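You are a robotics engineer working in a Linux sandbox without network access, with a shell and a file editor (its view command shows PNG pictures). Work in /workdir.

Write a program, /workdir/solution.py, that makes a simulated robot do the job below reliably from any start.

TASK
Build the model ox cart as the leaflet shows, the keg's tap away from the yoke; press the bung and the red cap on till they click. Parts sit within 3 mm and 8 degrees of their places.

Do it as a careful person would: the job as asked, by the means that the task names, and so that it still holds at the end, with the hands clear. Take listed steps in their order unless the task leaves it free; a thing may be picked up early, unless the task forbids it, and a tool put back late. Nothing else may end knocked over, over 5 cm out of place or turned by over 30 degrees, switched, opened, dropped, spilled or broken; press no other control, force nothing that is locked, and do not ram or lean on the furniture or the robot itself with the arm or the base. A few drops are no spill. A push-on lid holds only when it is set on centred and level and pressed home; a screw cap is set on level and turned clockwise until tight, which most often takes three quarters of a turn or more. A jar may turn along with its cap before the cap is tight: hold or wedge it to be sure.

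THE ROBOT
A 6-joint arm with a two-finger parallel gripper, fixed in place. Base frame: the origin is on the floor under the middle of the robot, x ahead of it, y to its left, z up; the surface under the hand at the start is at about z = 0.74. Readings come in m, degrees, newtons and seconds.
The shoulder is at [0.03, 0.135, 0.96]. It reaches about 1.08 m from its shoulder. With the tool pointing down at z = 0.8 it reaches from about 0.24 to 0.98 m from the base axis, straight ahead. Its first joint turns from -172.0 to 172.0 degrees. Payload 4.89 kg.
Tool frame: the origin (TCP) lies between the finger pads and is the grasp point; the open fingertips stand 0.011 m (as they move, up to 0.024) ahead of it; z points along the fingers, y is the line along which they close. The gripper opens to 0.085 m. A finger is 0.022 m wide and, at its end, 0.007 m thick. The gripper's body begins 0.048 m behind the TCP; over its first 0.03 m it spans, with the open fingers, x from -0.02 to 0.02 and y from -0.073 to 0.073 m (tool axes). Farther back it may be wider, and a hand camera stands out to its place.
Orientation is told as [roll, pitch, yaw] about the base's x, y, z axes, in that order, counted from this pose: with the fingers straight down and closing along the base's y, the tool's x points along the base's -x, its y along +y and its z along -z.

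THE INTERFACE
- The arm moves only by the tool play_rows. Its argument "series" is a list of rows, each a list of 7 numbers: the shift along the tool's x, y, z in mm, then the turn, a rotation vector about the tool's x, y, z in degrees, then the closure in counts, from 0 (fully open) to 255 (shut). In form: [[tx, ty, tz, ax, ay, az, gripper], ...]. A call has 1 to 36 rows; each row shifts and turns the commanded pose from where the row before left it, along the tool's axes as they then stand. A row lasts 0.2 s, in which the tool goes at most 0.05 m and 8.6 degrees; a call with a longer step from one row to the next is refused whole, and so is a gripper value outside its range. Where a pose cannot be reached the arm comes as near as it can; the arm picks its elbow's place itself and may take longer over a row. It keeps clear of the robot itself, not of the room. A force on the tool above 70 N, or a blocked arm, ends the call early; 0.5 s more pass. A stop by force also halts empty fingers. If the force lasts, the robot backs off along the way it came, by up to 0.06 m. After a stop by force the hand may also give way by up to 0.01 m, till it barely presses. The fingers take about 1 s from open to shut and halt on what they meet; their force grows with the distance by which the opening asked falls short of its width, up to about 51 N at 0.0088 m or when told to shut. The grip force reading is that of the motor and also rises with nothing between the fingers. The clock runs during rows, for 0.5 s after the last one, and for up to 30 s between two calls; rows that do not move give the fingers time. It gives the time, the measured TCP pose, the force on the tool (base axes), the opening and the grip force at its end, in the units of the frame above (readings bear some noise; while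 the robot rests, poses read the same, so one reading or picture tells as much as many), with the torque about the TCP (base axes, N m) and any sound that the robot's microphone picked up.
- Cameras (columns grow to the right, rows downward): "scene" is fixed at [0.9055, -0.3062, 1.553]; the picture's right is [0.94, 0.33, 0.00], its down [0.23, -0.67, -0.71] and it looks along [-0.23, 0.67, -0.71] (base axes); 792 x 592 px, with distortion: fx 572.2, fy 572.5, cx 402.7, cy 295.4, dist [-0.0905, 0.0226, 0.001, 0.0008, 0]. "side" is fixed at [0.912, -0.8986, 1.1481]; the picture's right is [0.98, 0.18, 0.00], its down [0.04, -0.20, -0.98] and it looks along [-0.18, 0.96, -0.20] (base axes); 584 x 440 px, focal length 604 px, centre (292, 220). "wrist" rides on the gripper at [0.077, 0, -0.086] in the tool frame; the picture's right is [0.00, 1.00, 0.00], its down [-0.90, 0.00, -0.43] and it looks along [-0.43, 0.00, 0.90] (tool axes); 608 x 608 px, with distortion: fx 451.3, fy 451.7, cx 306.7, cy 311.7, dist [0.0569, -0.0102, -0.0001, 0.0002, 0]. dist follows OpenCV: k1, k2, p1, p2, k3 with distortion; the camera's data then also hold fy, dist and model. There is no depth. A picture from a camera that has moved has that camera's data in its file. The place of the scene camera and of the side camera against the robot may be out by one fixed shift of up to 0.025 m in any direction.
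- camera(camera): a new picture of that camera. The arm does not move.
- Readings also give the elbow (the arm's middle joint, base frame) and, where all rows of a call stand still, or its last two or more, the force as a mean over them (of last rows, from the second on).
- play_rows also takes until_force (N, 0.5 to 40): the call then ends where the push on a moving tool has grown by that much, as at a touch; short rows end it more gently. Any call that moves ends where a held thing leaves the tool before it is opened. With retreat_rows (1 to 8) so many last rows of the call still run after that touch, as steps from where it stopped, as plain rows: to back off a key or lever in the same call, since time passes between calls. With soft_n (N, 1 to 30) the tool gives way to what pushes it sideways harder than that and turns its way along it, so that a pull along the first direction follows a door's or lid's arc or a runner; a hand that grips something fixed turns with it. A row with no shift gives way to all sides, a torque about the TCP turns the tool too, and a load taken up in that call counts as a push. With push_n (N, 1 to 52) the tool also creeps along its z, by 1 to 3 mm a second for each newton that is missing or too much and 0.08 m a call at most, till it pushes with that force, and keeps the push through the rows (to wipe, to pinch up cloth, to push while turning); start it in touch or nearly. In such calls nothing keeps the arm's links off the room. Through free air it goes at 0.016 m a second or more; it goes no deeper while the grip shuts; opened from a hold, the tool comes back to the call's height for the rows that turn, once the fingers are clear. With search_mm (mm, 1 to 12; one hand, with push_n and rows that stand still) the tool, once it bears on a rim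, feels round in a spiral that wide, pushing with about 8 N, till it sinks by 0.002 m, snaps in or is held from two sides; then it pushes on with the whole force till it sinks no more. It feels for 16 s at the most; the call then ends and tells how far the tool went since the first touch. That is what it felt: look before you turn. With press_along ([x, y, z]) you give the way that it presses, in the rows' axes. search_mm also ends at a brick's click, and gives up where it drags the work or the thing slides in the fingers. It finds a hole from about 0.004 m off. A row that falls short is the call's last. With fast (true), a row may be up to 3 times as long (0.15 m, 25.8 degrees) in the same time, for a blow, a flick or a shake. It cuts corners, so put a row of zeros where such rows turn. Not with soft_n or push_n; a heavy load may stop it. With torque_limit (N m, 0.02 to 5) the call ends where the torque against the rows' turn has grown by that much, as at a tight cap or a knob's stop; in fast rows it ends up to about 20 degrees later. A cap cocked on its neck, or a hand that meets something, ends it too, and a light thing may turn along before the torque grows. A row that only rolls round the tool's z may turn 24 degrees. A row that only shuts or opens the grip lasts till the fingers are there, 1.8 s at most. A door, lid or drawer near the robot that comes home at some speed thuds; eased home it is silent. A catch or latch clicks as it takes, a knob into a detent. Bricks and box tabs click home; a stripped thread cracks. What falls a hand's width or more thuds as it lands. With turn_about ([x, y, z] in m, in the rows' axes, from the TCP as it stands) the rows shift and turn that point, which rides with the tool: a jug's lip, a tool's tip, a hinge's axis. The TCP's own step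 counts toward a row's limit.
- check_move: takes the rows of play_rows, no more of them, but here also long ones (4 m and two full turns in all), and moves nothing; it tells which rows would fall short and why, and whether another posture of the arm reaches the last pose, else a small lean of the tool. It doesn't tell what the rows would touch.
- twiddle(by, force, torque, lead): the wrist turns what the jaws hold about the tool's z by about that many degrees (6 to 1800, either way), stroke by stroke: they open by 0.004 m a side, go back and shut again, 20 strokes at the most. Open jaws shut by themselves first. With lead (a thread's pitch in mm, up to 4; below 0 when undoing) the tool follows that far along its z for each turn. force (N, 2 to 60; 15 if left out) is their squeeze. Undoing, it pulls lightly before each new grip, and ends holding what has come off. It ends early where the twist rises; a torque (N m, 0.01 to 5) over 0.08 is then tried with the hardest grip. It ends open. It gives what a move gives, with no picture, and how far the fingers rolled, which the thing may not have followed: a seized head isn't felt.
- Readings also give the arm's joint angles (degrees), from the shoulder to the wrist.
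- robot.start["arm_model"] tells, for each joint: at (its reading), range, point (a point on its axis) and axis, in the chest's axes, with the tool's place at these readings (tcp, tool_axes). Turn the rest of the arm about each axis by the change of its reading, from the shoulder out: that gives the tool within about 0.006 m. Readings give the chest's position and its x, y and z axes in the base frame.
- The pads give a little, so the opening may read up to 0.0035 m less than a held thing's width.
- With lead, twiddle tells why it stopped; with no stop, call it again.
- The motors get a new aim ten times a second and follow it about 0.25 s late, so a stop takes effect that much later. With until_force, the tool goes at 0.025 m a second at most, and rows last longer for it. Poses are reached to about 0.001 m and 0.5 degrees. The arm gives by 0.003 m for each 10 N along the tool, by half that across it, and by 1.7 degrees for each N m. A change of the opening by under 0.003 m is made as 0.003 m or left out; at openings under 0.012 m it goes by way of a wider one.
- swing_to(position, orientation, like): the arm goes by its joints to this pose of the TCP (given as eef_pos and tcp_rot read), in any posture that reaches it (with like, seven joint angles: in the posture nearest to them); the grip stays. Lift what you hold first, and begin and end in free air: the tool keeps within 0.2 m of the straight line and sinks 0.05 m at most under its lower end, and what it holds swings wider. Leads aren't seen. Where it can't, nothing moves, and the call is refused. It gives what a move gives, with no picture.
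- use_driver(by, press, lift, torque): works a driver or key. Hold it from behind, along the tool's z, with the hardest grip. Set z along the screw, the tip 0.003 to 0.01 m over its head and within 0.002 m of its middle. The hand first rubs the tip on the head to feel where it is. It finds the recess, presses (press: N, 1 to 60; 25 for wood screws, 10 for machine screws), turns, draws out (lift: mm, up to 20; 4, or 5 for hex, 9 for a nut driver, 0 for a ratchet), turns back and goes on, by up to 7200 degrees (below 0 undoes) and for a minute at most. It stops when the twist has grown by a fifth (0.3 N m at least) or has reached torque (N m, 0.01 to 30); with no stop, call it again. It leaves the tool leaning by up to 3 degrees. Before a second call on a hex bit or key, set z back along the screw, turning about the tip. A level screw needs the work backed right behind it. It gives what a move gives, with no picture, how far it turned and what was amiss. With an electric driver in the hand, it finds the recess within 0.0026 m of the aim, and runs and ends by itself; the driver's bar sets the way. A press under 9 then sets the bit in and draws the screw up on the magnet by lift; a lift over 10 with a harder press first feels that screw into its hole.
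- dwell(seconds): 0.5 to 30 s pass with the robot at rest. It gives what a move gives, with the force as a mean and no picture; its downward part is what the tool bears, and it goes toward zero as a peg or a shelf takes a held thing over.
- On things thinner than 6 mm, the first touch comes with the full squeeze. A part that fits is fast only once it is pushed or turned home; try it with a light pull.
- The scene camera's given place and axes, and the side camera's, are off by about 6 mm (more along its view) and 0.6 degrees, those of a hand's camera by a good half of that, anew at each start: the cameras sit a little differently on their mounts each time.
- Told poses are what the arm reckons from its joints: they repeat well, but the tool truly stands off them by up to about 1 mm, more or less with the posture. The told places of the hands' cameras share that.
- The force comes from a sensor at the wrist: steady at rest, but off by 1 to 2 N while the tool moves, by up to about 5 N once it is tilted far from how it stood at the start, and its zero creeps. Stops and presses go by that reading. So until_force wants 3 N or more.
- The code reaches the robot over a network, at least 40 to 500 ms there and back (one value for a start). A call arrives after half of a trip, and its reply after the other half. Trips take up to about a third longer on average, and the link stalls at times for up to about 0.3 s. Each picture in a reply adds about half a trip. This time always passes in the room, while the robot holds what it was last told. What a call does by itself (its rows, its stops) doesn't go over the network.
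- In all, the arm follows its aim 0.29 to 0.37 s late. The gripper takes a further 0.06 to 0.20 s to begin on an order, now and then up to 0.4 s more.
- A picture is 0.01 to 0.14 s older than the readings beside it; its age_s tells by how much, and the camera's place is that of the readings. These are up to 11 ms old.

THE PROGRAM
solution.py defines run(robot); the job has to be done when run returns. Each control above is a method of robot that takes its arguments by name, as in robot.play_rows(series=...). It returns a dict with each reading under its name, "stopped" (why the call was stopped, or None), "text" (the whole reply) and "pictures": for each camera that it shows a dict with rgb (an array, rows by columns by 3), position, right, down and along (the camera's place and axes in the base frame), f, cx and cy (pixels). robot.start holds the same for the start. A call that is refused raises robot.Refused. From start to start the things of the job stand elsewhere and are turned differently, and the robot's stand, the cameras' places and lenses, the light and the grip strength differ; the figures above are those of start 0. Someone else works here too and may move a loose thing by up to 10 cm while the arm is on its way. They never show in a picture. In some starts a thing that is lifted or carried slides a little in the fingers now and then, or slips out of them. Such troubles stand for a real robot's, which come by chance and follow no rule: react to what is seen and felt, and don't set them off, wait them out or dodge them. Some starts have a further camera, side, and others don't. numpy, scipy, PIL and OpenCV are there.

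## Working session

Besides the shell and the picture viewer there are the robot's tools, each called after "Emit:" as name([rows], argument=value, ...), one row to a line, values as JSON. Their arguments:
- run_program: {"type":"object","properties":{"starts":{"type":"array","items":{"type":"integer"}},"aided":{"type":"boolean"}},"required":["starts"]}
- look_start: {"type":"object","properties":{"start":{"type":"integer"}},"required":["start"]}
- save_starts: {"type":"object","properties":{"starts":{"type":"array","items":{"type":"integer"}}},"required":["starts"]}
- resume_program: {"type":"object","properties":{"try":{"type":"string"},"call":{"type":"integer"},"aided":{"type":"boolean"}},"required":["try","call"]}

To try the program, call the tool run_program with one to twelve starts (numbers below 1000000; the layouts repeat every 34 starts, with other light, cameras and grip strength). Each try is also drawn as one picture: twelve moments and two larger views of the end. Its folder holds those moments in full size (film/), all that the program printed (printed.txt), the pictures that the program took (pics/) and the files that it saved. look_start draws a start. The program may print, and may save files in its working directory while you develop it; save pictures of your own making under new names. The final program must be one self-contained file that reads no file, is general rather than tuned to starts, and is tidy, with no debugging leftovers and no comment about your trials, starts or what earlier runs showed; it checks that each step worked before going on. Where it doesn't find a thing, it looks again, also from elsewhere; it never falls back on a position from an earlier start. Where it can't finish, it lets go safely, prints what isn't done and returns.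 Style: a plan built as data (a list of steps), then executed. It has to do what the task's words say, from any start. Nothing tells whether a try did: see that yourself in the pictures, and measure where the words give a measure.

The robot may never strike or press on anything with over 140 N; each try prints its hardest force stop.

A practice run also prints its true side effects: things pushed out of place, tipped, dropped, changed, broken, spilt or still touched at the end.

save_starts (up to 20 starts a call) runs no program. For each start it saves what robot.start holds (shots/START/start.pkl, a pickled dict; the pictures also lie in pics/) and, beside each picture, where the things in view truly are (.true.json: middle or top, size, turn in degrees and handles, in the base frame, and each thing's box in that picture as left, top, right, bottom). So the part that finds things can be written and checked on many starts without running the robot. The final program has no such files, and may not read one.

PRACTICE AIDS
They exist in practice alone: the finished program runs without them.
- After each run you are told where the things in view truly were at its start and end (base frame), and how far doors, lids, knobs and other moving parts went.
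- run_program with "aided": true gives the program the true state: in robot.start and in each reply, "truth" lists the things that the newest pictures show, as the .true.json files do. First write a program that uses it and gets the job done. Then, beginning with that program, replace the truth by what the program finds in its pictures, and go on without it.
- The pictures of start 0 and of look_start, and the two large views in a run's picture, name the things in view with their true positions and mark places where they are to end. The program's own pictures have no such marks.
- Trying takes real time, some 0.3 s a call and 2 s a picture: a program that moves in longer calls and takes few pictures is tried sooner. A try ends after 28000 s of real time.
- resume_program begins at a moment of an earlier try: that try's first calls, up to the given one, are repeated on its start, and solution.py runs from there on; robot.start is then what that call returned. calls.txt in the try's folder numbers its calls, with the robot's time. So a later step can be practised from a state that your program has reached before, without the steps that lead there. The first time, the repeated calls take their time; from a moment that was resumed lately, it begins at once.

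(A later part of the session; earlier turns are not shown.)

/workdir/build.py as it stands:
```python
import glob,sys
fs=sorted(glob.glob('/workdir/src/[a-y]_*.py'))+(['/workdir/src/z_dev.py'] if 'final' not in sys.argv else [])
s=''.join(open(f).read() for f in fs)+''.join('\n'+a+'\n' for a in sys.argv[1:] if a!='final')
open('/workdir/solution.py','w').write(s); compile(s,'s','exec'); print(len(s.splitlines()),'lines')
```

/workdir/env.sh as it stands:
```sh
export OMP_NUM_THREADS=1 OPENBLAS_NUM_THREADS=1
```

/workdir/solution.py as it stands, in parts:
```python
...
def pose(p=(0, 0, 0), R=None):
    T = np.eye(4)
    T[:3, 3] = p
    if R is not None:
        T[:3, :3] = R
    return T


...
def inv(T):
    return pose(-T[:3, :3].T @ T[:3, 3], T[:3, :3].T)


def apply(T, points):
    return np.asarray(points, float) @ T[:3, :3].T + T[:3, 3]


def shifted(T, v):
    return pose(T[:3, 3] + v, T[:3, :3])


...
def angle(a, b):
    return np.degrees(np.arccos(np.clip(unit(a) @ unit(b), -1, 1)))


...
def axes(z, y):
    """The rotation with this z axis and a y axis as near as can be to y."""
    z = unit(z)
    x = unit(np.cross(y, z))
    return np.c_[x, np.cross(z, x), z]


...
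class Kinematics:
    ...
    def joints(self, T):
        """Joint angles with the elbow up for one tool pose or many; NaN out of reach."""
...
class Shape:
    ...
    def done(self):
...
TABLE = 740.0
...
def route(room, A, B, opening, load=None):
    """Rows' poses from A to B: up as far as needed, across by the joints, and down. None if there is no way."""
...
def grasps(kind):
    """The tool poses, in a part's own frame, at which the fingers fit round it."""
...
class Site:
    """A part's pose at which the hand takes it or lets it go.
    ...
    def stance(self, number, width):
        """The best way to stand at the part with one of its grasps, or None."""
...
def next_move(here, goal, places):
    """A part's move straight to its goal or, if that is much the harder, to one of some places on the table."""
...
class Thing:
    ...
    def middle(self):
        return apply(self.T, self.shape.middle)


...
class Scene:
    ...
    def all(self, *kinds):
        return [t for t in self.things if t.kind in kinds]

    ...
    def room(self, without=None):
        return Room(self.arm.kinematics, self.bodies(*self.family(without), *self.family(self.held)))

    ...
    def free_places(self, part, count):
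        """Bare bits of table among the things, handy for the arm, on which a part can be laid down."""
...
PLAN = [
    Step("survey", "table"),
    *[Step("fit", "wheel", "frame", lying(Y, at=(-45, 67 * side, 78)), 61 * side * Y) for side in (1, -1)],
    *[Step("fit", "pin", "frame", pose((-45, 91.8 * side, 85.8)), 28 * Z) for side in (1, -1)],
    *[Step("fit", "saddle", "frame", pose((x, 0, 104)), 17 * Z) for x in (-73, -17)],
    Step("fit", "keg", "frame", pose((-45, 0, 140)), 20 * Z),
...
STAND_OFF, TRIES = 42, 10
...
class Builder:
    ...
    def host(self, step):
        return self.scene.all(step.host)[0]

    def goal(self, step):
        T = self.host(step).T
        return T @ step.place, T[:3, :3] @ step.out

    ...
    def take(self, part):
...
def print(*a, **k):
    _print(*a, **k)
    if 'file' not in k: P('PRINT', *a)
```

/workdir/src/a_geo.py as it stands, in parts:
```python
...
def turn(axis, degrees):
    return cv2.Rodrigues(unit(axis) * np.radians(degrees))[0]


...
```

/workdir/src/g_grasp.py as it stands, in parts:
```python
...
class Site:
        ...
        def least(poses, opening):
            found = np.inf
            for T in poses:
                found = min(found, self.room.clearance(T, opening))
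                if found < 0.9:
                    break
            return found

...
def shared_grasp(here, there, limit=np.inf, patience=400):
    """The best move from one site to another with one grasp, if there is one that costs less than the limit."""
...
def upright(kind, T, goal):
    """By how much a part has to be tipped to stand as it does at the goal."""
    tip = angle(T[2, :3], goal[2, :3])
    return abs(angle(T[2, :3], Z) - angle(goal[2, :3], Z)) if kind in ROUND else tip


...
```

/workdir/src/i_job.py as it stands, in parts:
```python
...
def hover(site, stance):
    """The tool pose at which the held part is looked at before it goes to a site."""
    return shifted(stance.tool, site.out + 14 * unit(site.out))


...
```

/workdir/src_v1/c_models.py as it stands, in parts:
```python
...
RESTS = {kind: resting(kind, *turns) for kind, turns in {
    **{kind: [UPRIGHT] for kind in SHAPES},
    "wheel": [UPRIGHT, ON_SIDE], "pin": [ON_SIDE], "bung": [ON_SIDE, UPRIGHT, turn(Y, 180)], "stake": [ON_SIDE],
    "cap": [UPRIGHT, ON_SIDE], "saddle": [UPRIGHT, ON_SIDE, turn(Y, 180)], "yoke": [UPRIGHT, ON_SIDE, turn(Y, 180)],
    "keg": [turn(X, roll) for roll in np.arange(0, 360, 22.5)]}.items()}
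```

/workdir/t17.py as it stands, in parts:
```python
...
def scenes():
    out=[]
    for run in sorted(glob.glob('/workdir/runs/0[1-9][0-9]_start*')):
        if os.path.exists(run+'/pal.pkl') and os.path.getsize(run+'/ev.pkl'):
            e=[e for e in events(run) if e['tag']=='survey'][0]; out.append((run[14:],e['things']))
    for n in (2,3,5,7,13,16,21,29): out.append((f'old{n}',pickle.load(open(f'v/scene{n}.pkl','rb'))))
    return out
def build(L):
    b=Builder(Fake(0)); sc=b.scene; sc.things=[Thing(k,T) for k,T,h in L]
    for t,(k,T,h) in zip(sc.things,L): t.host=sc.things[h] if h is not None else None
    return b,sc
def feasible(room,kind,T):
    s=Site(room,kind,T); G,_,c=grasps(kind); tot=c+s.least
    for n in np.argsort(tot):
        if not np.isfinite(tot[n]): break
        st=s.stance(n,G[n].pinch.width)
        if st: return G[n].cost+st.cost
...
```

```bash
cd /workdir && cat src/a_geo.py src/b_shape.py t19.py t17.py
```

```text
import functools
import itertools
import re
from collections import namedtuple

import cv2
import numpy as np
from scipy.spatial import ConvexHull
from scipy.spatial.transform import Rotation

X, Y, Z = np.eye(3)
TOOL_DOWN = np.diag([-1.0, 1.0, -1.0])


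# ---------------------------------------------------------------- geometry (mm, degrees, 4 x 4 poses)

def unit(v):
    v = np.asarray(v, float)
    return v / (np.linalg.norm(v, axis=-1, keepdims=True) + 1e-12)


def dot(a, b):
    return (a * b).sum(-1)


def pose(p=(0, 0, 0), R=None):
    T = np.eye(4)
    T[:3, 3] = p
    if R is not None:
        T[:3, :3] = R
    return T


def turn(axis, degrees):
    return cv2.Rodrigues(unit(axis) * np.radians(degrees))[0]


def rotvec(R):
    return Rotation.from_matrix(R).as_rotvec(degrees=True)


def from_rotvec(v):
    return cv2.Rodrigues(np.radians(np.asarray(v, float)))[0]


def inv(T):
    return pose(-T[:3, :3].T @ T[:3, 3], T[:3, :3].T)


def apply(T, points):
    return np.asarray(points, float) @ T[:3, :3].T + T[:3, 3]


def shifted(T, v):
    return pose(T[:3, 3] + v, T[:3, :3])


def heading(degrees):
    return np.array([np.cos(np.radians(degrees)), np.sin(np.radians(degrees)), 0.0])


def bearing(v):
    return np.degrees(np.arctan2(v[1], v[0]))


def angle(a, b):
    return np.degrees(np.arccos(np.clip(unit(a) @ unit(b), -1, 1)))


def apart(A, B):
    """Distance and angle between two poses."""
    return np.linalg.norm(A[:3, 3] - B[:3, 3]), np.linalg.norm(rotvec(A[:3, :3].T @ B[:3, :3]))


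def between(A, B, s):
    R = A[:3, :3] @ from_rotvec(s * rotvec(A[:3, :3].T @ B[:3, :3]))
    return pose((1 - s) * A[:3, 3] + s * B[:3, 3], R)


def swing(a, b):
    """The least rotation that takes direction a to direction b."""
    return turn(np.cross(a, b), angle(a, b))


def pivoted(T, R, point):
    """T turned by R about one of its own points."""
    return pose(apply(T, point) - R @ T[:3, :3] @ point, R @ T[:3, :3])


def axes(z, y):
    """The rotation with this z axis and a y axis as near as can be to y."""
    z = unit(z)
    x = unit(np.cross(y, z))
    return np.c_[x, np.cross(z, x), z]


# ---------------------------------------------------------------- the arm's kinematics

class Kinematics:
    UPPER, FORE, SIDE, WRIST, TOOL = 425.0, 392.0, 134.0, 100.0, 242.0
    LOW = np.array([-165, -90, 12, 20, 28, -173])
    HIGH = np.array([165, 105, 155, 240, 143, 173])

    def __init__(self, start):
        self.base = 1000 * (np.array(start["chest position"]) + start["arm_model"]["point"][0])

    def joints(self, T):
        """Joint angles with the elbow up for one tool pose or many; NaN out of reach."""
        z = T[..., :3, 2]
        c = T[..., :3, 3] - self.TOOL * z - self.base
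        r = np.hypot(c[..., 0], c[..., 1])
        q1 = np.arctan2(c[..., 1], c[..., 0]) - np.arcsin(self.SIDE / np.maximum(r, self.SIDE))
        e = np.cos(q1)[..., None] * X + np.sin(q1)[..., None] * Y
        pitch = np.arctan2(-dot(z, e), -z[..., 2])
        w = np.cos(pitch)[..., None] * e - np.sin(pitch)[..., None] * Z
        u = c - self.WRIST * w
        k = (dot(u, e) ** 2 + u[..., 2] ** 2 - self.UPPER ** 2 - self.FORE ** 2) / (2 * self.UPPER * self.FORE)
        q3 = np.arccos(k.clip(-1, 1))
        q2 = np.arctan2(dot(u, e), u[..., 2]) - np.arctan2(self.FORE * np.sin(q3), self.UPPER + self.FORE * k)
        q5 = np.arccos((z[..., 1] * e[..., 0] - z[..., 0] * e[..., 1]).clip(-1, 1))
        q6 = np.arctan2(dot(w, T[..., :3, 1]), -dot(w, T[..., :3, 0]))
        q = np.degrees(np.stack([q1, q2, q3, q2 + q3 - pitch, q5, q6], -1))
        fine = np.all((q > self.LOW) & (q < self.HIGH), -1) & (r > self.SIDE + 60)
        return np.where(fine[..., None], q, np.nan)

    def strain(self, T):
        """How awkward tool poses are: tilted, or near the joints' ends; infinite out of reach."""
        q = self.joints(T)
        spare = np.minimum(q - self.LOW, self.HIGH - q) / (10, 10, 25, 10, 10, 10)
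        tilt = np.degrees(np.arccos((-T[..., 2, 2]).clip(-1, 1)))
        return np.nan_to_num((tilt / 28) ** 2 + 4 * (np.maximum(1 - spare, 0) ** 2).sum(-1), nan=np.inf, posinf=np.inf)

    def links(self, q):
        """Tool pose, and the places of the elbow and the three wrist joints."""
        q1, q2, q3, q4, q5, q6 = np.radians(q)
        e, n = np.array([np.cos(q1), np.sin(q1), 0]), np.array([-np.sin(q1), np.cos(q1), 0])
        pitch = q2 + q3 - q4
        elbow = self.base + self.UPPER * (np.sin(q2) * e + np.cos(q2) * Z)
        first = elbow + self.FORE * (np.sin(q2 + q3) * e + np.cos(q2 + q3) * Z)
        w = np.cos(pitch) * e - np.sin(pitch) * Z
        z = np.sin(q5) * (-np.sin(pitch) * e - np.cos(pitch) * Z) + np.cos(q5) * n
        x = -np.cos(q6) * w - np.sin(q6) * np.cross(z, w)
        second = first + self.SIDE * n
        third = second + self.WRIST * w
        return pose(third + self.TOOL * z, np.c_[x, np.cross(z, x), z]), np.array([elbow, first, second, third])


def told_pose(reply):
    R = Rotation.from_euler("xyz", reply["tcp_rot"], degrees=True).as_matrix() @ TOOL_DOWN
    return pose(1000 * np.array(reply["eef_pos"]), R)


# ---------------------------------------------------------------- shapes

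# Each paint's tint against the table's: the means, spreads and correlations of log R/G, log G/B and log brightness.
TINTS = {
    "table": ((0.00, 0.00, -0.05), (0.025, 0.025, 0.22), (0.7, -0.2, 0.0)),
    "white": ((-0.14, -0.18, 0.1), (0.025, 0.03, 0.35), (0.7, -0.1, -0.1)),
    "blue": ((-0.45, -0.37, -0.1), (0.09, 0.045, 0.3), (0.8, 0.2, 0.2)),
    "bed": ((0.26, 0.00, -0.23), (0.07, 0.06, 0.22), (0.85, -0.4, -0.2)),
    "dark": ((0.15, -0.08, -0.6), (0.08, 0.06, 0.3), (0.8, -0.6, -0.4)),
    "iron": ((-0.04, -0.11, -0.89), (0.07, 0.09, 0.3), (0.85, -0.1, 0.0)),
    "pale": ((-0.04, 0.06, 0.2), (0.042, 0.045, 0.22), (0.8, -0.5, -0.4)),
    "oak": ((0.14, 0.28, -0.15), (0.042, 0.093, 0.25), (0.8, -0.5, -0.4)),
    "brass": ((0.11, 0.48, -0.65), (0.07, 0.185, 0.4), (0.7, -0.75, -0.7)),
    "red": ((0.8, -0.11, -0.45), (0.15, 0.055, 0.25), (0.4, -0.75, -0.5)),
}
PAINTS = list(TINTS)


def lying(z, y=Z, at=(0, 0, 0)):
    """A pose for a primitive whose own z axis runs along z."""
    return pose(at, axes(z, y))


def circle(radius, n=24):
    a = 2 * np.pi * (np.arange(n) + 0.5) / n
    return radius * np.c_[np.cos(a), np.sin(a)]


def rectangle(x0, x1, y0, y1):
    return np.array([[x0, y0], [x1, y0], [x1, y1], [x0, y1]], float)


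def mirrored(half):
    """An anticlockwise outline from its right half, given from the bottom up."""
    half = np.array(half, float)
    return np.r_[half, half[::-1] * [-1, 1]]


def creases(hull):
    """Points along the edges of a convex solid, a few millimetres apart."""
    found = [hull.points[hull.vertices]]
    for face, (corners, neighbours) in enumerate(zip(hull.simplices, hull.neighbors)):
        for k, other in enumerate(neighbours):
            if other > face and hull.equations[face, :3] @ hull.equations[other, :3] < 0.9999:
                a, b = hull.points[np.delete(corners, k)]
                found.append(np.linspace(a, b, int(np.linalg.norm(b - a) / 4) + 2)[1:-1])
    found = np.concatenate(found)
    return found[np.unique(np.round(found / 2.5), axis=0, return_index=True)[1]]


def speckle(hull, spacing):
    """Points strewn evenly over the faces of a convex solid, with their normals."""
    a, b, c = hull.points[hull.simplices].transpose(1, 0, 2)
    areas = np.cumsum(np.linalg.norm(np.cross(b - a, c - a), axis=1) / 2)
    face = np.searchsorted(areas, np.arange(0.5 * spacing ** 2, areas[-1], spacing ** 2))
    u, v = (np.arange(len(face))[:, None] * step % 1 for step in (0.7549, 0.5698))
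    u, v = np.where(u + v > 1, 1 - u, u), np.where(u + v > 1, 1 - v, v)
    return np.c_[a[face] + u * (b - a)[face] + v * (c - a)[face], hull.equations[face, :3]]


class Shape:
    """A thing as convex solids (for hiding and touching) and edges (for finding it in pictures)."""

    def __init__(self):
        self.solids, self.paints, self.lines = [], [], []

    def solid(self, points, paint=None, T=np.eye(4)):
        self.solids.append(apply(T, points))
        self.paints.append(paint)

    def line(self, T, a, b, n1, n2, sharp):
        """Edges from a to b between faces with normals n1 and n2. Unless sharp they show only in outline."""
        R = T[:3, :3]
        n1, n2 = (np.broadcast_to(n, np.shape(a)) @ R.T for n in (n1, n2))
        self.lines.append(np.c_[apply(T, a), apply(T, b), n1, n2, np.broadcast_to(sharp, len(a))])

    def prism(self, outline, lo, hi, paint=None, T=np.eye(4), seen=True):
        outline = np.array(outline, float)
        low, high = (np.c_[outline, np.full(len(outline), z)] for z in (lo, hi))
        side = unit(np.cross(np.roll(low, -1, 0) - low, Z))
        before = np.roll(side, 1, 0)
        if seen:
            self.line(T, low, np.roll(low, -1, 0), side, -Z, True)
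            self.line(T, high, np.roll(high, -1, 0), side, Z, True)
            self.line(T, low, high, before, side, (before * side).sum(1) < 0.85)
        pieces = [outline]
        if np.cross(before, side)[:, 2].min() < -1e-6:
            pieces, after, xs = [], np.roll(outline, -1, 0), np.unique(outline[:, 0])
            for x0, x1 in zip(xs, xs[1:]):
                spans = [(a, b) for a, b in zip(outline, after) if min(a[0], b[0]) <= x0 and max(a[0], b[0]) >= x1]
                pieces.append([(x, a[1] + (b[1] - a[1]) * (x - a[0]) / (b[0] - a[0]))
                               for a, b in spans for x in (x0, x1)])
        for piece in pieces:
            self.solid([(x, y, z) for x, y in piece for z in (lo, hi)], paint, T)

    def box(self, x, y, z, paint=None, T=np.eye(4), seen=True):
        self.prism(rectangle(*x, *y), *z, paint, T, seen)

    def lathe(self, profile, paint=None, T=np.eye(4), n=24, rings=None, seen=True):
        """A convex turned piece from (radius, z) pairs; rings names the corners that show as edges."""
        profile = np.array(profile, float)
        hoops = [np.c_[circle(r, n), np.full(n, z)] for r, z in profile]
        self.solid(np.concatenate([h[::2] for h in hoops]), paint, T)
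        if not seen:
            return
        out = unit(np.c_[circle(1, n) + np.roll(circle(1, n), -1, 0), np.zeros(n)])
        normals = [unit(dz * out - dr * Z) for dr, dz in np.diff(profile, axis=0)]
        normals = [np.tile(-Z, (n, 1))] + normals + [np.tile(Z, (n, 1))]
        for i, hoop in enumerate(hoops):
            sharp = normals[i][0] @ normals[i + 1][0] < 0.5 if rings is None else i in rings
            self.line(T, hoop, np.roll(hoop, -1, 0), normals[i], normals[i + 1], sharp)
            if i:
                self.line(T, hoops[i - 1], hoop, normals[i], np.roll(normals[i], 1, 0), False)

    def rim(self, points, normal, T=np.eye(4)):
        """The rim of a hole."""
        self.line(T, points, np.roll(points, -1, 0), normal, normal, True)

    def opening(self, outline, z, T=np.eye(4)):
        self.rim(np.c_[outline, np.full(len(outline), z)], Z, T)

    def bore(self, radius, x, y, barrel, T):
        """The rim of a hole down z into a barrel of that radius which lies along x."""
        xy = circle(radius, 16)
        points = np.c_[xy + (x, y), np.sqrt(barrel ** 2 - xy[:, 1] ** 2)]
        self.rim(points, unit((points - (0, y, 0)) * (0, 1, 1)), T)

    def done(self):
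        self.edges = np.concatenate(self.lines) if self.lines else np.zeros((0, 13))
        hulls = [ConvexHull(s) for s in self.solids]
        faces = [np.unique(np.round(h.equations, 4), axis=0) for h in hulls]
        self.planes = np.concatenate(faces).astype(np.float32)
        self.first = np.cumsum([0] + [len(f) for f in faces[:-1]])
        self.corners = np.concatenate(self.solids)
        self.lo, self.hi = self.corners.min(0), self.corners.max(0)
        self.middle = (self.lo + self.hi) / 2
        self.radius = np.linalg.norm(self.corners - self.middle, axis=1).max()
        self.cloud = np.concatenate([creases(h) for h in hulls])
        spacing = np.sqrt(sum(h.area for h in hulls) / 600)
        dots = [speckle(h, spacing) for h in hulls]
        paints = np.repeat([PAINTS.index(p) if p else -1 for p in self.paints], [len(d) for d in dots])
        dots = np.concatenate(dots)
        bare = (self.distance(dots[:, :3] + 0.3 * dots[:, 3:]) > 0) & (paints >= 0)
        self.dots, self.normals, self.paint = dots[bare, :3], dots[bare, 3:], paints[bare]
        return self

    def repaint(self, paint, where):
        self.paint[where(*self.dots.T)] = PAINTS.index(paint)
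        return self

    def distance(self, points):
        """A lower bound of each point's distance, below zero inside."""
        d = points.astype(np.float32) @ self.planes[:, :3].T + self.planes[:, 3]
        return np.maximum.reduceat(d, self.first, 1).min(1)

    def hides(self, points, eye, grown=-0.25):
        """Which points this shape hides from the eye."""
        hidden = np.zeros(len(points), bool)
        way = unit(eye - points)
        near = np.linalg.norm(np.cross(way, self.middle - points), axis=1) < self.radius + abs(grown)
        if near.any():
            height = points[near].astype(np.float32) @ self.planes[:, :3].T + (self.planes[:, 3] - np.float32(grown))
            rate = way[near].astype(np.float32) @ self.planes[:, :3].T + np.float32(1e-9)
            reach = -height / rate
            enter = np.maximum.reduceat(np.where(rate < 0, reach, 0), self.first, 1)
            leave = np.minimum.reduceat(np.where(rate > 0, reach, 1e4), self.first, 1)
            far = np.linalg.norm(eye - points[near], axis=1)[:, None]
            hidden[near] = ((leave > np.maximum(enter, 0) + 0.2) & (enter < far)).any(1)
        return hidden

    def samples(self, eye, spacing):
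        """Points on the edges that face the eye: edge numbers, places along them, and whether in outline."""
        a, b, n1, n2, sharp = np.split(self.edges, [3, 6, 9, 12], 1)
        way = unit(eye - (a + b) / 2)
        f1, f2 = (n1 * way).sum(1), (n2 * way).sum(1)
        outline = f1 * f2 <= 0
        use = np.flatnonzero(outline | (sharp[:, 0] > 0) & (np.maximum(f1, f2) > 0.2))
        ends = np.r_[0, np.cumsum(np.linalg.norm(np.cross(b[use] - a[use], way[use]), axis=1))]
        along = np.arange(spacing / 2, ends[-1], spacing)
        i = np.searchsorted(ends, along) - 1
        return use[i], (along - ends[i]) / (ends[i + 1] - ends[i]), outline[use[i]]


def gaps(points, things, limit):
    """Each point's distance from the nearest of the things, which are (shape, pose) pairs, up to a limit."""
    found = np.full(len(points), float(limit))
    for shape, T in things:
        local = (points - T[:3, 3]) @ T[:3, :3]
        near = np.all((local > shape.lo - limit) & (local < shape.hi + limit), 1)
        if near.any():
            found[near] = np.minimum(found[near], shape.distance(local[near]))
    return found
from t17 import *
def simulate(name,L,drop=None,seed=0):
    b,sc=build(L); msg=f'{name}: '; T0=time.time(); rng=np.random.default_rng(seed); sc.mount=pose((77,0,-86),axes((-.43,0,.9),(-.9,0,-.43)))
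    for number,step in enumerate(PLAN):
        if step.action!='fit': continue
        sp=[t for t in sc.all(step.kind) if t not in b.done.values() and t.T[2,3]>700]
        if not sp: msg+=f'no {step.kind}; '; continue
        part=min(sp,key=lambda t: np.linalg.norm(t.middle-b.goal(step)[0][:3,3])); b.shunned=[]
        if drop and step.kind in drop:
            while 1:
                R=RESTS[part.kind]; T=pose(rng.uniform(500,850)*heading(rng.uniform(15,70))+TABLE*Z,turn(Z,rng.uniform(0,360)))@R[rng.integers(len(R))]
                if sc.room(part).gap(part.shape,T)>10: part.T,part.host=T,None; break
        if not drop or step.kind in drop:
          t0=time.time(); msg+=part.kind
          for k in range(7):
            mv=b.plan_move(step,part,13+4*k)
            if not mv: msg+=' NONE'; break
            tl=lambda T:angle(T[:3,2],-Z)
            msg+=f' {mv.cost:.0f}'+'r'*mv.grasp.pinch.rough + (f'({tl(mv.take.tool):.0f},{tl(mv.put.tool):.0f})' if tl(mv.take.tool)+tl(mv.put.tool)>3 else '')+'s'*len(b.shunned)
            part.T=mv.put.tool@inv(mv.grasp.T); part.host=None; sc.arm.aim=shifted(mv.put.tool,STAND_OFF*mv.put.way)
            if mv.site.out is not LIFT: break
          else: msg+=' LOOP'
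          msg+=f' [{time.time()-t0:.0f}s]; ' if time.time()-t0>8 else '; '
        part.T=b.goal(step)[0]; part.host=b.host(step); b.done[number]=part
    print(msg,round(time.time()-T0),flush=True)
if __name__=='__main__':
    S=scenes(); i=int(sys.argv[1])
    for k,(name,L) in enumerate(S):
        if k%2==i: simulate(name,L,sys.argv[2:],k)
from rv import *
def scenes():
    out=[]
    for run in sorted(glob.glob('/workdir/runs/0[1-9][0-9]_start*')):
        if os.path.exists(run+'/pal.pkl') and os.path.getsize(run+'/ev.pkl'):
            e=[e for e in events(run) if e['tag']=='survey'][0]; out.append((run[14:],e['things']))
    for n in (2,3,5,7,13,16,21,29): out.append((f'old{n}',pickle.load(open(f'v/scene{n}.pkl','rb'))))
    return out
def build(L):
    b=Builder(Fake(0)); sc=b.scene; sc.things=[Thing(k,T) for k,T,h in L]
    for t,(k,T,h) in zip(sc.things,L): t.host=sc.things[h] if h is not None else None
    return b,sc
def feasible(room,kind,T):
    s=Site(room,kind,T); G,_,c=grasps(kind); tot=c+s.least
    for n in np.argsort(tot):
        if not np.isfinite(tot[n]): break
        st=s.stance(n,G[n].pinch.width)
        if st: return G[n].cost+st.cost
if __name__=='__main__':
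    rng=np.random.default_rng(0); stat={}; fails=[]
    for name,L in scenes():
        b,sc=build(L)
        for t in sc.things:
            if t.kind not in sys.argv[2:] or t.T[2,3]<700: continue
            room=sc.room(t); low=apply(t.T,t.shape.corners)[:,2].min()
            T=shifted(t.T,max(0,TABLE-low)*Z); c=feasible(room,t.kind,T)
            if c is None or c>9: print(name,t.kind,t.middle.round(),c)
            k=0
            while k<int(sys.argv[1]):
                p=t.middle*(1,1,0)+TABLE*Z+rng.uniform(40,100)*heading(rng.uniform(0,360)); T=pose(p,turn(Z,rng.uniform(0,360)))@RESTS[t.kind][0]
                if room.gap(t.shape,T)<12 or np.hypot(*p[:2])>1070: continue
                k+=1; c=feasible(room,t.kind,T); stat.setdefault(t.kind,[]).append(c)
                if c is None: fails.append((name,sc.things.index(t),T)); print('  fail',name,t.kind,p[:2].round(),round(np.hypot(*p[:2])),round(room.gap(t.shape,T,100)),min((round(Room(None,[(u.shape,u.T)]).gap(t.shape,T,150)),u.kind) for u in sc.things if u is not t)[1])
    for k,v in stat.items(): print(k,len(v),'fail',sum(c is None for c in v),'hard',sum(c is not None and c>8 for c in v))
    pickle.dump(fails,open('v/fails.pkl','wb'))
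```

```bash
cd /workdir && . ./env.sh && cat > t20.py <<'E'
from t17 import *
import solution as S_
S=dict(scenes())
for name,kind in (('old3','pin'),('old21','pin'),('old29','bung')):
    b,sc=build(S[name]); sc.mount=pose((77,0,-86),axes((-.43,0,.9),(-.9,0,-.43)))
    for number,step in enumerate(PLAN):
        if step.action!='fit': continue
        sp=[t for t in sc.all(step.kind) if t not in b.done.values() and t.T[2,3]>700]
        part=min(sp,key=lambda t: np.linalg.norm(t.middle-b.goal(step)[0][:3,3]))
        if step.kind==kind: break
        part.T=b.goal(step)[0]; part.host=b.host(step); b.done[number]=part
    T,out=b.goal(step); room=sc.room(part)
    lies = shifted(part.T, max(0, TABLE - apply(part.T, part.shape.corners)[:, 2].min()) * Z)
    print(name,part.middle.round(),part.T[:3,2].round(2),'feasible',feasible(room,kind,lies), 'places',sc.free_places(part,3))
    here=Site(room,kind,lies); G,_,c=grasps(kind); tot=c+here.least
    ok=[(n,k) for k,n in enumerate(np.argsort(tot)) if np.isfinite(tot[n]) and here.stance(n,G[n].pinch.width)]
    print(' finite',np.isfinite(tot).sum(),'ok',[(k,G[n].pinch.rough,round(tot[n],1),round(angle(here.known[n].tool[:3,2],-Z))) for n,k in ok][:12])
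    t0=time.time(); mv=next_move(here,Site(room,kind,T,out),lambda: sc.free_places(part,3),13); print(' move',mv and mv.cost,time.time()-t0)
    if mv:
        print('  route1',bool(route(sc.room(), sc.arm.aim, shifted(mv.take.tool, STAND_OFF * mv.take.way), mv.take.opening)),'route2',bool(route(room, shifted(mv.take.tool,here.out), hover(mv.site, mv.put), mv.grasp.pinch.width, (part.shape, inv(mv.grasp.T)))), sc.arm.kinematics.joints(mv.take.tool).round(), sc.arm.kinematics.joints(shifted(mv.take.tool, STAND_OFF * mv.take.way)).round())
E
python build.py && python t20.py
```

```text
2023 lines
old3 [350. 937. 747.] [ 0.99 -0.1   0.  ] feasible 10.919449410139974 places [array([425., 925., 740.]), array([550., 850., 740.]), array([650., 750., 740.])]
 finite 121 ok [(0, False, np.float64(7.2), 15), (72, True, np.float64(13.4), 16), (108, True, np.float64(15.8), 15), (113, True, np.float64(16.2), 15), (114, True, np.float64(16.2), 15)]
 move None 0.23339486122131348
old21 [389. 710. 741.] [ 0.79 -0.6   0.13] feasible 0.11110408235520815 places [array([450., 650., 740.]), array([450., 450., 740.]), array([725., 675., 740.])]
 finite 737 ok [(0, False, np.float64(0.1), 7), (1, False, np.float64(0.1), 7), (2, False, np.float64(0.1), 8), (3, False, np.float64(0.1), 8), (4, False, np.float64(0.6), 7), (5, False, np.float64(0.6), 7), (6, False, np.float64(0.6), 8), (7, False, np.float64(0.6), 8), (8, False, np.float64(0.6), 7), (9, False, np.float64(0.6), 7), (12, False, np.float64(0.6), 8), (13, False, np.float64(0.6), 8)]
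 move None 2.133033275604248
old29 [740. 296. 749.] [ 1.    0.05 -0.01] feasible 12.561952712300977 places [array([700., 525., 740.]), array([625., 650., 740.]), array([375., 600., 740.])]
 finite 1211 ok [(612, True, np.float64(10.5), 15), (613, True, np.float64(10.5), 15), (638, True, np.float64(10.6), 8), (644, True, np.float64(10.6), 8), (701, True, np.float64(11.0), 15), (704, True, np.float64(11.0), 15), (716, True, np.float64(11.1), 15), (717, True, np.float64(11.1), 0), (723, True, np.float64(11.1), 15), (730, True, np.float64(11.1), 0), (740, True, np.float64(11.1), 8), (741, True, np.float64(11.1), 8)]
 move None 0.10160708427429199
```

```bash
cd /workdir && . ./env.sh && cat >> t20.py <<'E'
    g=Site(room,kind,T,out); tot=c+g.least
    ok=[(n,k) for k,n in enumerate(np.argsort(tot)) if np.isfinite(tot[n]) and g.stance(n,G[n].pinch.width)]
    print(' goal finite',np.isfinite(tot).sum(),len(ok),[(k,round(tot[n],1),round(angle(g.known[n].tool[:3,2],-Z))) for n,k in ok][:12], T[:3,3].round())
    print([ (t.kind,t.middle.round()) for t in sc.things if np.linalg.norm(t.middle-T[:3,3])<200], RESTS[kind], upright(kind,lies,T),[ (upright(kind,r,T),upright(kind,r,lies)) for r in RESTS[kind]])
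E
python t20.py 2>&1 | grep -v '^ finite' | cut -c1-900
```

```text
old3 [350. 937. 747.] [ 0.99 -0.1   0.  ] feasible 10.919449410139974 places [array([425., 925., 740.]), array([550., 850., 740.]), array([650., 750., 740.])]
 move None 0.23985505104064941
 goal finite 420 320 [(2, np.float64(0.3), 15), (3, np.float64(0.3), 15), (4, np.float64(0.5), 0), (5, np.float64(0.5), 0), (6, np.float64(0.5), 0), (7, np.float64(0.5), 0), (8, np.float64(0.5), 0), (9, np.float64(0.5), 0), (10, np.float64(0.6), 0), (11, np.float64(0.6), 0), (12, np.float64(0.8), 15), (13, np.float64(0.8), 15)] [583. 524. 826.]
[('frame', array([485., 555., 803.])), ('wheel', array([565., 541., 818.])), ('wheel', array([468., 634., 818.]))] [array([[ 0.  ,  0.  ,  1.  ,  1.  ],
       [ 0.  ,  1.  ,  0.  ,  0.  ],
       [-1.  ,  0.  ,  0.  ,  6.44],
       [ 0.  ,  0.  ,  0.  ,  1.  ]])] 89.70309365788194 [(np.float64(89.95147045440686), np.float64(0.24837679652492284))]
old21 [389. 710. 741.] [ 0.79 -0.6   0.13] feasible 0.11110408235520815 places [array([450., 650., 740.]), array([450., 450., 740.]), array([725., 675., 740.])]
 move None 2.0841336250305176
 goal finite 420 58 [(4, np.float64(0.5), 0), (5, np.float64(0.5), 0), (6, np.float64(0.5), 0), (7, np.float64(0.5), 0), (8, np.float64(0.5), 0), (9, np.float64(0.5), 0), (10, np.float64(0.6), 0), (11, np.float64(0.6), 0), (20, np.float64(1.0), 0), (21, np.float64(1.0), 0), (22, np.float64(1.0), 0), (23, np.float64(1.0), 0)] [691. 579. 825.]
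[('frame', array([662., 481., 802.])), ('wheel', array([583., 463., 817.])), ('wheel', array([674., 561., 817.]))] [array([[ 0.  ,  0.  ,  1.  ,  1.  ],
       [ 0.  ,  1.  ,  0.  ,  0.  ],
       [-1.  ,  0.  ,  0.  ,  6.44],
       [ 0.  ,  0.  ,  0.  ,  1.  ]])] 82.31482266556374 [(np.float64(89.92712207264327), np.float64(7.612299407079533))]
old29 [740. 296. 749.] [ 1.    0.05 -0.01] feasible 12.561952712300977 places [array([700., 525., 740.]), array([625., 650., 740.]), array([375., 600., 740.])]
 move None 0.09421658515930176
 goal finite 420 308 [(0, np.float64(0.0), 0), (1, np.float64(0.0), 0), (2, np.float64(0.3), 15), (3, np.float64(0.3), 15), (4, np.float64(0.5), 0), (5, np.float64(0.5), 0), (6, np.float64(0.5), 0), (7, np.float64(0.5), 0), (8, np.float64(0.5), 0), (9, np.float64(0.5), 0), (10, np.float64(0.6), 0), (11, np.float64(0.6), 0)] [531. 412. 909.]
[('frame', array([563., 381., 803.])), ('wheel', array([578., 460., 818.])), ('wheel', array([483., 365., 818.])), ('keg', array([522., 421., 880.])), ('saddle', array([511., 432., 849.])), ('saddle', array([551., 392., 849.])), ('pin', array([466., 347., 825.])), ('pin', array([595., 477., 825.]))] [array([[ 0.  ,  0.  ,  1.  , -4.5 ],
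       [ 0.  ,  1.  ,  0.  ,  0.  ],
       [-1.  ,  0.  ,  0.  ,  8.92],
       [ 0.  ,  0.  ,  0.  ,  1.  ]]), array([[1., 0., 0., 0.],
       [0., 1., 0., 0.],
       [0., 0., 1., 8.],
       [0., 0., 0., 1.]]), array([[-1.,  0.,  0., -0.],
       [ 0.,  1.,  0.,  0.],
       [-0.,  0., -1., 17.],
       [ 0.,  0.,  0.,  1.]])] 90.25246504588836 [(np.float64(89.91492294166808), np.float64(0.337542104220276)), (np.float64(0.08496246158936134), np.float64(90.33742750747773)), (np.float64(179.91480834510557), np.float64(89.6623432992172))]
```

```bash
cd /workdir && cat src/c_models.py src/z_dev.py
```

```text
# ---------------------------------------------------------------- the kit, its racks and the gripper

TABLE = 740.0
ACROSS = pose(R=np.c_[Y, Z, X])
STAKE_HOLES = [(x, y) for x in (-109, -45, 19) for y in (-41, 41)]
RACK_HOLES = [(x, y) for x in (-50, 0, 50) for y in (-25, 25)]


def frame_shape():
    s = Shape()
    s.box((-155, 155), (-100, 100), (0, 14.6), "dark")
    s.prism([(-130, -50), (39.5, -50), (62.5, -36.2), (86, -8.7), (86, 8.7), (62.5, 36.2), (39.5, 50), (-130, 50)],
            90, 104, "bed")
    s.box((86, 152.3), (-8.7, 8.7), (90, 104), "bed")
    s.box((130.4, 140.4), (-5, 5), (104, 115.6), "pale")
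    s.lathe([(2.75, 115.6), (2.75, 125), (2, 126)], "pale", pose((135.4, 0, 0)))
    for hole in STAKE_HOLES:
        s.opening(circle(4.85, 16) + hole, 104)
    for x in (-73, -17):
        s.opening(rectangle(x - 5.5, x + 5.5, -14.5, 14.5), 104)
    for side in (-1, 1):
        s.lathe([(8, 50), (8, 102), (5.7, 105)], "pale", lying(side * Y, at=(-45, 0, 78)), 32)
        s.bore(3.1, side * 91.8, 0, 8, pose((-45, 0, 78), turn(Z, 90)))
    s.lathe([(12.5, -50), (12.5, 50)], None, lying(Y, at=(-45, 0, 78)))
    s.lathe([(5.8, 14.6), (5.8, 90)], None, pose((105.5, 0, 0)))
    s.box((-65, -25), (-25, 25), (14.6, 90), seen=False)
    return s.done()


def wheel_rack_shape():
    s = Shape()
    s.box((-55, 55), (-60, 60), (0, 7), "blue")
    for y in (-49, -27, 27, 49):
        s.box((-50, 50), (y - 3.7, y + 3.7), (7, 27), "blue")
    return s.done()


def stake_rack_shape():
    s = Shape()
    s.box((-70, 140), (-45, 45), (0, 28), "blue")
    for y in (-25, 25):
        s.opening(circle(3.3, 12) + (110, y), 28)
    return s.done()


def board_shape():
    s = Shape()
    s.box((-215, 25), (-90, 90), (0, 18), "blue")
    for x in (-185, -135):
        s.opening(rectangle(x - 6, x + 6, -62.8, -33.2), 18)
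    s.opening(circle(6.5, 16) + (-60, 50), 18)
    for y in (28.5, 71.5):
        s.box((-164.5, -105.5), (y - 3.5, y + 3.5), (18, 23), "blue")
    s.box((-9, 9), (-11, 11), (18, 52), "blue", seen=False)
    return s.done()


def leaflet_shape():
    s = Shape()
    s.box((-214, 214), (0, 315), (-1, 1), "white", pose((0, 0, 1), turn(X, 59)))
    s.box((-214, 214), (0, 190), (0, 2), "white")
    for x in (-140, 140):
        s.prism([(0, 0), (190, 0), (103, 171)], x - 1, x + 1, None, ACROSS, seen=False)
    return s.done()


def hem_shape():
    """The white strip along which a leaflet's stand meets the table."""
    s = Shape()
    s.box((-214, 214), (0, 16), (0, 2), "white", seen=False)
    return s.done()


def wheel_shape():
    s = Shape()
    s.lathe([(58, -6), (58, 6)], "dark", n=64)
    s.lathe([(14, -15), (14, 15)], "bed")
    for side in (-1, 1):
        s.opening(circle(8.65), 15, lying(side * Z, Y))
    return s.done().repaint("iron", lambda x, y, z: np.hypot(x, y) > 55)


def peg_shape(head, shank, paint):
    s = Shape()
    s.lathe(head, paint)
    s.lathe(shank, paint, rings=[0])
    return s.done()


def saddle_shape():
    s = Shape()
    s.prism(mirrored([(29, 0), (29, 21), (26, 21), (13, 8)]), -7, 7, "pale", ACROSS)
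    s.prism(mirrored([(11.5, -11), (14, -8.5), (14, 0)]), -4.8, 4.8, "pale", ACROSS)
    return s.done()


def keg_shape(body):
    s = Shape()
    half = [(28.5, 10), (27.8, 25), (27.4, 31.2), (25.9, 41), (25.3, 47.2), (23.9, 50.2)]
    s.lathe([(r, -x) for r, x in half[::-1]] + half, "oak" if body else None, lying(X), 48,
            [0, 1, 2, 3, 4, 7, 8, 9, 10, 11], body)
    s.bore(6.25, 0, 0, 28.5, np.eye(4))
    s.lathe([(2.9, -71), (2.9, -50.2)], "brass", lying(X, at=(0, 0, -11.2)), 12, [])
    s.lathe([(4.4, -15), (4.4, -4)], "brass", pose((-60, 0, 0)), 12)
    s.box((-61, -59), (-7.4, 7.4), (-3.7, 3.9), "brass")
    s.lathe([(2.9, -21), (2.9, -11.2)], "brass", pose((-71, 0, 0)), 12, [0])
    return s.done().repaint("iron", lambda x, y, z: (np.abs(np.abs(np.abs(x) - 36) - 8) < 3) & (np.hypot(y, z) > 24))


def yoke_shape():
    s = Shape()
    s.prism(mirrored([(18, 0), (34, 4), (56, 4), (72, -1), (72, 13), (56, 18), (34, 18), (18, 14)]), -10, 10,
            "pale", ACROSS)
    s.opening(rectangle(-5.7, 5.7, -5.7, 5.7), 14)
    for y in (-61.2, -29, 29, 61.2):
        s.lathe([(2.2, -25), (2.2, 3)], "dark", pose((0, y, 0)), 12, [0])
    return s.done()


def cap_shape():
    s = Shape()
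    s.lathe([(9, 0), (9, 12), (8.2, 15.4), (5.8, 18.1), (2.3, 19.7), (0.5, 20)], "red")
    return s.done()


def fingertip(opening):
    """How far the fingertips stand ahead of the TCP."""
    return np.sqrt(57.5 ** 2 - (opening / 2 - 5.7) ** 2) - 33.0


@functools.cache
def pads_shape(opening):
    """The two finger pads, in the tool frame."""
    s = Shape()
    a = np.radians(np.arange(0, 91, 15))
    outline = mirrored([(11, -37.4), *np.c_[6 + 5 * np.cos(a), 5 * np.sin(a) - 5]])
    for side in (-1, 1):
        T = pose((0, side * opening / 2, fingertip(opening)), np.c_[side * X, Z, -side * Y])
        s.prism(outline, -6.5, -1.5, T=T)
        metal = len(s.lines)
        s.prism(outline, -1.5, 0, T=T)
        for line in s.lines[metal:]:
            line[:, 12] = 0
        s.box((-7, 7), (-40, -9), (-13.5, -5.5), T=T, seen=False)
        s.box((-7, 7), (-60, -38.4), (-30, -2), T=T, seen=False)
    return s.done()


@functools.cache
def hand_shape(opening, camera=True):
    """The room that the gripper takes up, in the tool frame."""
    s, w, t = Shape(), opening / 2, fingertip(opening)
    for side in (-1, 1):
        T = pose(R=np.c_[side * Y, Z, side * X])
        s.box((w, w + 7.5), (t - 38, t), (-11, 11), T=T, seen=False)
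        s.prism([(w + 6, t - 40), (w + 20, t - 40), (w + 14, t - 14), (w + 6, t - 6)], -9, 9, T=T, seen=False)
        s.prism([(w, t - 60), (w + 35, t - 60), (w + 35, t - 46), (w + 20, t - 35), (w, t - 38)], -16, 16,
                T=T, seen=False)
        s.solid([(y, z, x) for x in (-21, 21) for y, z in
                 [(0, -98), (72, -98), (76, -70), (w + 35, t - 50), (w + 2, t - 46), (0, -60)]], T=T)
    if camera:
        s.lathe([(48, -200), (48, -100), (42, -70), (30, -50)], n=32, seen=False)
        s.box((20, 98), (-24, 24), (-118, -68), seen=False)
        s.box((-62, -20), (-24, 24), (-140, -90), seen=False)
    return s.done()


SHAPES = {
    "frame": frame_shape(), "wheel rack": wheel_rack_shape(), "stake rack": stake_rack_shape(),
    "board": board_shape(), "leaflet": leaflet_shape(), "hem": hem_shape(),
    "wheel": wheel_shape(), "saddle": saddle_shape(),
    "keg": keg_shape(True), "fittings": keg_shape(False), "yoke": yoke_shape(), "cap": cap_shape(),
    "pin": peg_shape([(6.5, 0), (6.5, 18), (4.2, 20)], [(1.1, -22), (2.75, -18), (2.75, 0)], "brass"),
    "bung": peg_shape([(9, 0), (9, 15), (7, 17)], [(4.3, -8), (5.75, -6), (5.75, 0)], "dark"),
    "stake": peg_shape([(6.5, 0), (6, 71), (4.1, 75)], [(3, -12), (4.5, -10), (4.5, 0)], "pale"),
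}

# Where the racks hold things upright.
SEATS = {
    "wheel": [("wheel rack", lying(Y, at=(0, y, 65))) for y in (-38, 38)],
    "stake": [("stake rack", pose((x, y, 28))) for x, y in RACK_HOLES],
    "pin": [("stake rack", pose((110, y, 28))) for y in (-25, 25)],
    "saddle": [("board", pose((x, -48, 18))) for x in (-185, -135)],
    "bung": [("board", pose((-60, 50, 18)))],
    "yoke": [("board", pose((0, 0, 52)))],
}
RACKS = {"board": "yoke", "stake rack": "stake", "wheel rack": "wheel"}


def stocked(rack):
    """A rack together with the parts that come in it."""
    s = Shape()
    for shape, T in [(SHAPES[rack], np.eye(4))] + [(SHAPES[RACKS[rack]], T) for _, T in SEATS[RACKS[rack]]]:
        for solid, paint in zip(shape.solids, shape.paints):
            s.solid(solid, paint, T)
        s.line(T, *np.split(shape.edges[:, :12], 4, 1), shape.edges[:, 12])
    return s.done()


SHAPES.update({"full " + rack: stocked(rack) for rack in RACKS})


def resting(kind, *turns):
    """Poses in which a thing lies on level ground, with its middle over the origin."""
    shape = SHAPES[kind]
    return [pose(-R @ shape.middle * (1, 1, 0) - (shape.corners @ R[2]).min() * Z, R) for R in turns]


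UPRIGHT, ON_SIDE = np.eye(3), turn(Y, 90)
RESTS = {kind: resting(kind, *turns) for kind, turns in {
    **{kind: [UPRIGHT] for kind in SHAPES},
    "wheel": [UPRIGHT, ON_SIDE], "pin": [ON_SIDE], "bung": [ON_SIDE, UPRIGHT, turn(Y, 180)], "stake": [ON_SIDE],
    "cap": [UPRIGHT, ON_SIDE], "saddle": [UPRIGHT, ON_SIDE, turn(Y, 180)], "yoke": [UPRIGHT, ON_SIDE, turn(Y, 180)],
    "keg": [turn(X, roll) for roll in np.arange(0, 360, 22.5)]}.items()}


# ======== dev hooks
import pickle, time, traceback, os
np.set_printoptions(precision=2, suppress=True, linewidth=200)
LOG = open('log.txt', 'w'); EV = []; T0 = time.time(); NP = [0]; B = [None]; NC = [0]
def P(*a): print(f'[{NC[0]} p{NP[0]} {time.time()-T0:.0f}s]', *a, file=LOG, flush=True)
def d6(A, Bb): return np.r_[Bb[:3, 3] - A[:3, 3], rotvec(Bb[:3, :3] @ A[:3, :3].T)]
def wrap(cls, name):
    def deco(f):
        old = getattr(cls, name)
        setattr(cls, name, lambda self, *a, **k: f(old, self, *a, **k))
    return deco
def snap(tag, **k):
    sc = B[0].scene
    EV.append(dict(tag=tag, pic=NP[0], call=NC[0], mount=sc.mount, told=sc.told, opening=sc.arm.opening, in_hand=sc.in_hand, held=sc.things.index(sc.held) if sc.held else None,
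                   fitted={n: sc.things.index(t) for n, t in B[0].done.items() if t in sc.things},
                   things=[(t.kind, t.T, sc.things.index(t.host) if t.host in sc.things else None) for t in sc.things], **k))
    pickle.dump(EV, open('ev.pkl', 'wb'))
AG = [0, 0]; _agreement = agreement
def agreement(shape, *a):
    r = _agreement(shape, *a)
    if B[0] and B[0].scene.held and shape is B[0].scene.held.shape: AG[:] = max(AG[0], r[0]), AG[1] + 1
    return r
class Spy:
    def __init__(s, r): s.r = r; s.start = r.start; s.Refused = r.Refused; s.truth = None
    def camera(s, **k):
        r = s.r.camera(**k); NP[0] += 1; NC[0] += 1; p = r['pictures'][k['camera']]; s.truth = r.get('truth')
        os.makedirs('mine', exist_ok=True)
        pickle.dump(dict(p, rgb=cv2.imencode('.jpg', np.asarray(p['rgb']), [1, 98, cv2.IMWRITE_JPEG_SAMPLING_FACTOR, cv2.IMWRITE_JPEG_SAMPLING_FACTOR_444])[1], truth=s.truth), open(f'mine/{NP[0]}.pkl', 'wb')); return r
    def play_rows(s, **k):
        r = s.r.play_rows(**k); NC[0] += 1
        extra = [l for l in r['text'].split('\n') if not l.startswith(('t:', 'eef', 'tcp', 'contact', 'wrist', 'grip', 'joint', 'elbow', 'chest', 'mean', 'stopped in row'))]
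        if extra or (r['stopped'] and 'as was asked' not in r['stopped']): P('  TEXT', r['stopped'], extra, r['contact_force'])
        return r
@wrap(Builder, '__init__')
def _(old, s, robot): old(s, Spy(robot)); B[0] = s
@wrap(Scene, 'survey')
def _(old, s):
    old(s); P('survey', s.mount[:3, 3], d6(np.eye(4), s.arm.pads), [(t.kind, t.middle[:2].round().tolist()) for t in s.things if not t.host]); snap('survey'); pickle.dump(s.palette.astype('f2'), open('pal.pkl', 'wb'))
@wrap(Scene, 'spot')
def _(old, s, kind, views, *a, **k):
    v, T = old(s, kind, views, *a, **k); th = k.get('thing') or (a[2] if len(a) > 2 else None)
    P('  spot', kind, len(views), round(v, 2), '' if T is None else d6(th.T, T) if th else T[:3, 3].round()); snap('spot', kind=kind, n=len(views), T=T); return v, T
@wrap(Scene, 'refit')
def _(old, s, thing, view, spread, others, *a):
    T = thing.T; ok = old(s, thing, view, spread, others, *a)
    P('  refit', thing.kind, ok, round(merit(thing.shape, thing.T, view, others, s.palette), 2), d6(T, thing.T)); snap('refit'); return ok
@wrap(Builder, 'take')
def _(old, s, part):
    move = s.move
    P('take', part.kind, part.middle, 'cost', round(move.cost, 1), 'tilt', round(angle(move.take.tool[:3, 2], -Z)), round(angle(move.put.tool[:3, 2], -Z)), move.grasp.pinch[:3], 'open', move.take.opening, move.put.opening)
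    old(s, part); P('  held', round(s.arm.opening, 1), s.arm.force, d6(inv(move.grasp.T), s.scene.in_hand))
@wrap(Builder, 'sight')
def _(old, s, *a):
    T = s.scene.in_hand; AG[:] = 0, 0; r = old(s, *a); P('  sight', round(AG[0], 2), AG[1], d6(T, s.scene.in_hand)); snap('sight'); return r
@wrap(Arm, 'feel')
def _(old, s, T, force, *a):
    e = d6(s.aim, s.at); r = old(s, T, force, *a); P('  feel', force, r, 'before', e[:3], 'after', d6(T, s.at), s.force); return r
@wrap(Builder, 'sits')
def _(old, s, step, part, views):
    r = old(s, step, part, views); g = nearest_alike(part.kind, s.goal(step)[0], part.T); D = inv(g) @ part.T
    P('  sits', part.kind, r, round(merit(part.shape, part.T, views, s.scene.bodies(part), s.scene.palette), 2), D[:3, 3], rotvec(D[:3, :3])); snap('sits'); return r
@wrap(Arm, 'play')
def _(old, s, poses, **o):
    a = s.at; r = old(s, poses, **o)
    if 'push_n' in o: P('  push', o['push_n'], d6(a, s.at)[:3], s.force)
    return r
@wrap(Builder, 'build')
def _(old, s):
    r = old(s); snap('end'); return r
_run = run
def run(robot):
    try: _run(robot)
    except Exception: P(traceback.format_exc()); print(traceback.format_exc()[-600:])
    P('end')
_print = print
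def print(*a, **k):
    _print(*a, **k)
    if 'file' not in k: P('PRINT', *a)
```

```bash
cd /workdir && . ./env.sh && cat >> t20.py <<'E'
    for p in sc.free_places(part,3):
      for yaw in (0,90,180,270):
        st=Site(room,kind,pose(p,turn(Z,yaw))@RESTS[kind][0]); a=shared_grasp(here,st); b2=shared_grasp(st,g); print('>>',name,p,yaw,a and round(a.cost,1),b2 and round(b2.cost,1), (c+here.least+st.least).min().round(1),(c+g.least+st.least).min().round(1))
    n=np.argsort(c+here.least)[0]; print('>>',G[n].pinch,G[n].T.round(1).tolist(),st.least[n])
E
python t20.py 2>&1 | grep '^>>' | cut -c1-400
```

```text
>> old3 [425. 925. 740.] 0 None None 8.3 inf
>> old3 [425. 925. 740.] 90 None None 16.7 inf
>> old3 [425. 925. 740.] 180 None None 9.2 inf
>> old3 [425. 925. 740.] 270 None None 17.5 7.3
>> old3 [550. 850. 740.] 0 None None 8.3 inf
>> old3 [550. 850. 740.] 90 None None 16.9 inf
>> old3 [550. 850. 740.] 180 None None 9.2 9.2
>> old3 [550. 850. 740.] 270 None None 12.1 7.3
>> old3 [650. 750. 740.] 0 12.0 None 8.3 inf
>> old3 [650. 750. 740.] 90 None None 9.2 inf
>> old3 [650. 750. 740.] 180 None None 9.1 7.3
>> old3 [650. 750. 740.] 270 13.8 None 8.3 7.3
>> Pinch(centre=(0, 0, -1), axis=array([0., 0., 1.]), width=42, depths=(4, 3), cost=5, leans=[0], rough=False) [[-1.0, 0.0, 0.0, -3.8], [0.0, -0.0, 1.0, -19.4], [0.0, 1.0, 0.0, -1.0], [0.0, 0.0, 0.0, 1.0]] 1.1573749
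>> old21 [450. 650. 740.] 0 0.1 None 0.1 7.8
>> old21 [450. 650. 740.] 90 0.1 None 0.1 7.9
>> old21 [450. 650. 740.] 180 0.1 None 0.1 7.5
>> old21 [450. 650. 740.] 270 0.1 None 0.1 7.3
>> old21 [450. 450. 740.] 0 0.1 None 0.1 7.3
>> old21 [450. 450. 740.] 90 0.1 None 0.1 7.3
>> old21 [450. 450. 740.] 180 0.1 None 0.1 7.3
>> old21 [450. 450. 740.] 270 0.1 None 0.1 7.3
>> old21 [725. 675. 740.] 0 5.1 None 5.1 inf
>> old21 [725. 675. 740.] 90 4.9 None 4.9 inf
>> old21 [725. 675. 740.] 180 1.7 None 1.7 7.3
>> old21 [725. 675. 740.] 270 1.7 None 1.6 7.3
>> Pinch(centre=(0, 0, 9.5), axis=array([0., 1., 0.]), width=13, depths=(5, 3.5), cost=0.0, leans=(0, 15, 30, 37.5, 45, 52.5, 60, 75, 90), rough=False) [[0.3, 0.0, -1.0, 18.8], [0.0, -1.0, 0.0, 0.0], [-1.0, -0.0, -0.3, 14.5], [0.0, 0.0, 0.0, 1.0]] inf
>> old29 [700. 525. 740.] 0 None None 0.0 inf
>> old29 [700. 525. 740.] 90 None None 0.0 11.1
>> old29 [700. 525. 740.] 180 None None 0.0 6.8
>> old29 [700. 525. 740.] 270 None None 0.0 6.8
>> old29 [625. 650. 740.] 0 None None 0.0 inf
>> old29 [625. 650. 740.] 90 None None 0.0 inf
>> old29 [625. 650. 740.] 180 None None 0.0 6.8
>> old29 [625. 650. 740.] 270 None None 0.0 6.8
>> old29 [375. 600. 740.] 0 None None 0.0 6.8
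>> old29 [375. 600. 740.] 90 None None 0.0 6.8
>> old29 [375. 600. 740.] 180 None 10.8 0.0 6.8
>> old29 [375. 600. 740.] 270 None 11.1 0.0 6.8
>> Pinch(centre=(0, 0, 8.5), axis=array([0., 1., 0.]), width=18, depths=(5, 3.5), cost=0.0, leans=(0, 15, 30, 37.5, 45, 52.5, 60, 75, 90), rough=False) [[0.0, 0.0, -1.0, 19.4], [0.0, -1.0, 0.0, 0.0], [-1.0, -0.0, -0.0, 8.5], [0.0, 0.0, 0.0, 1.0]] 1.674957e-11
```

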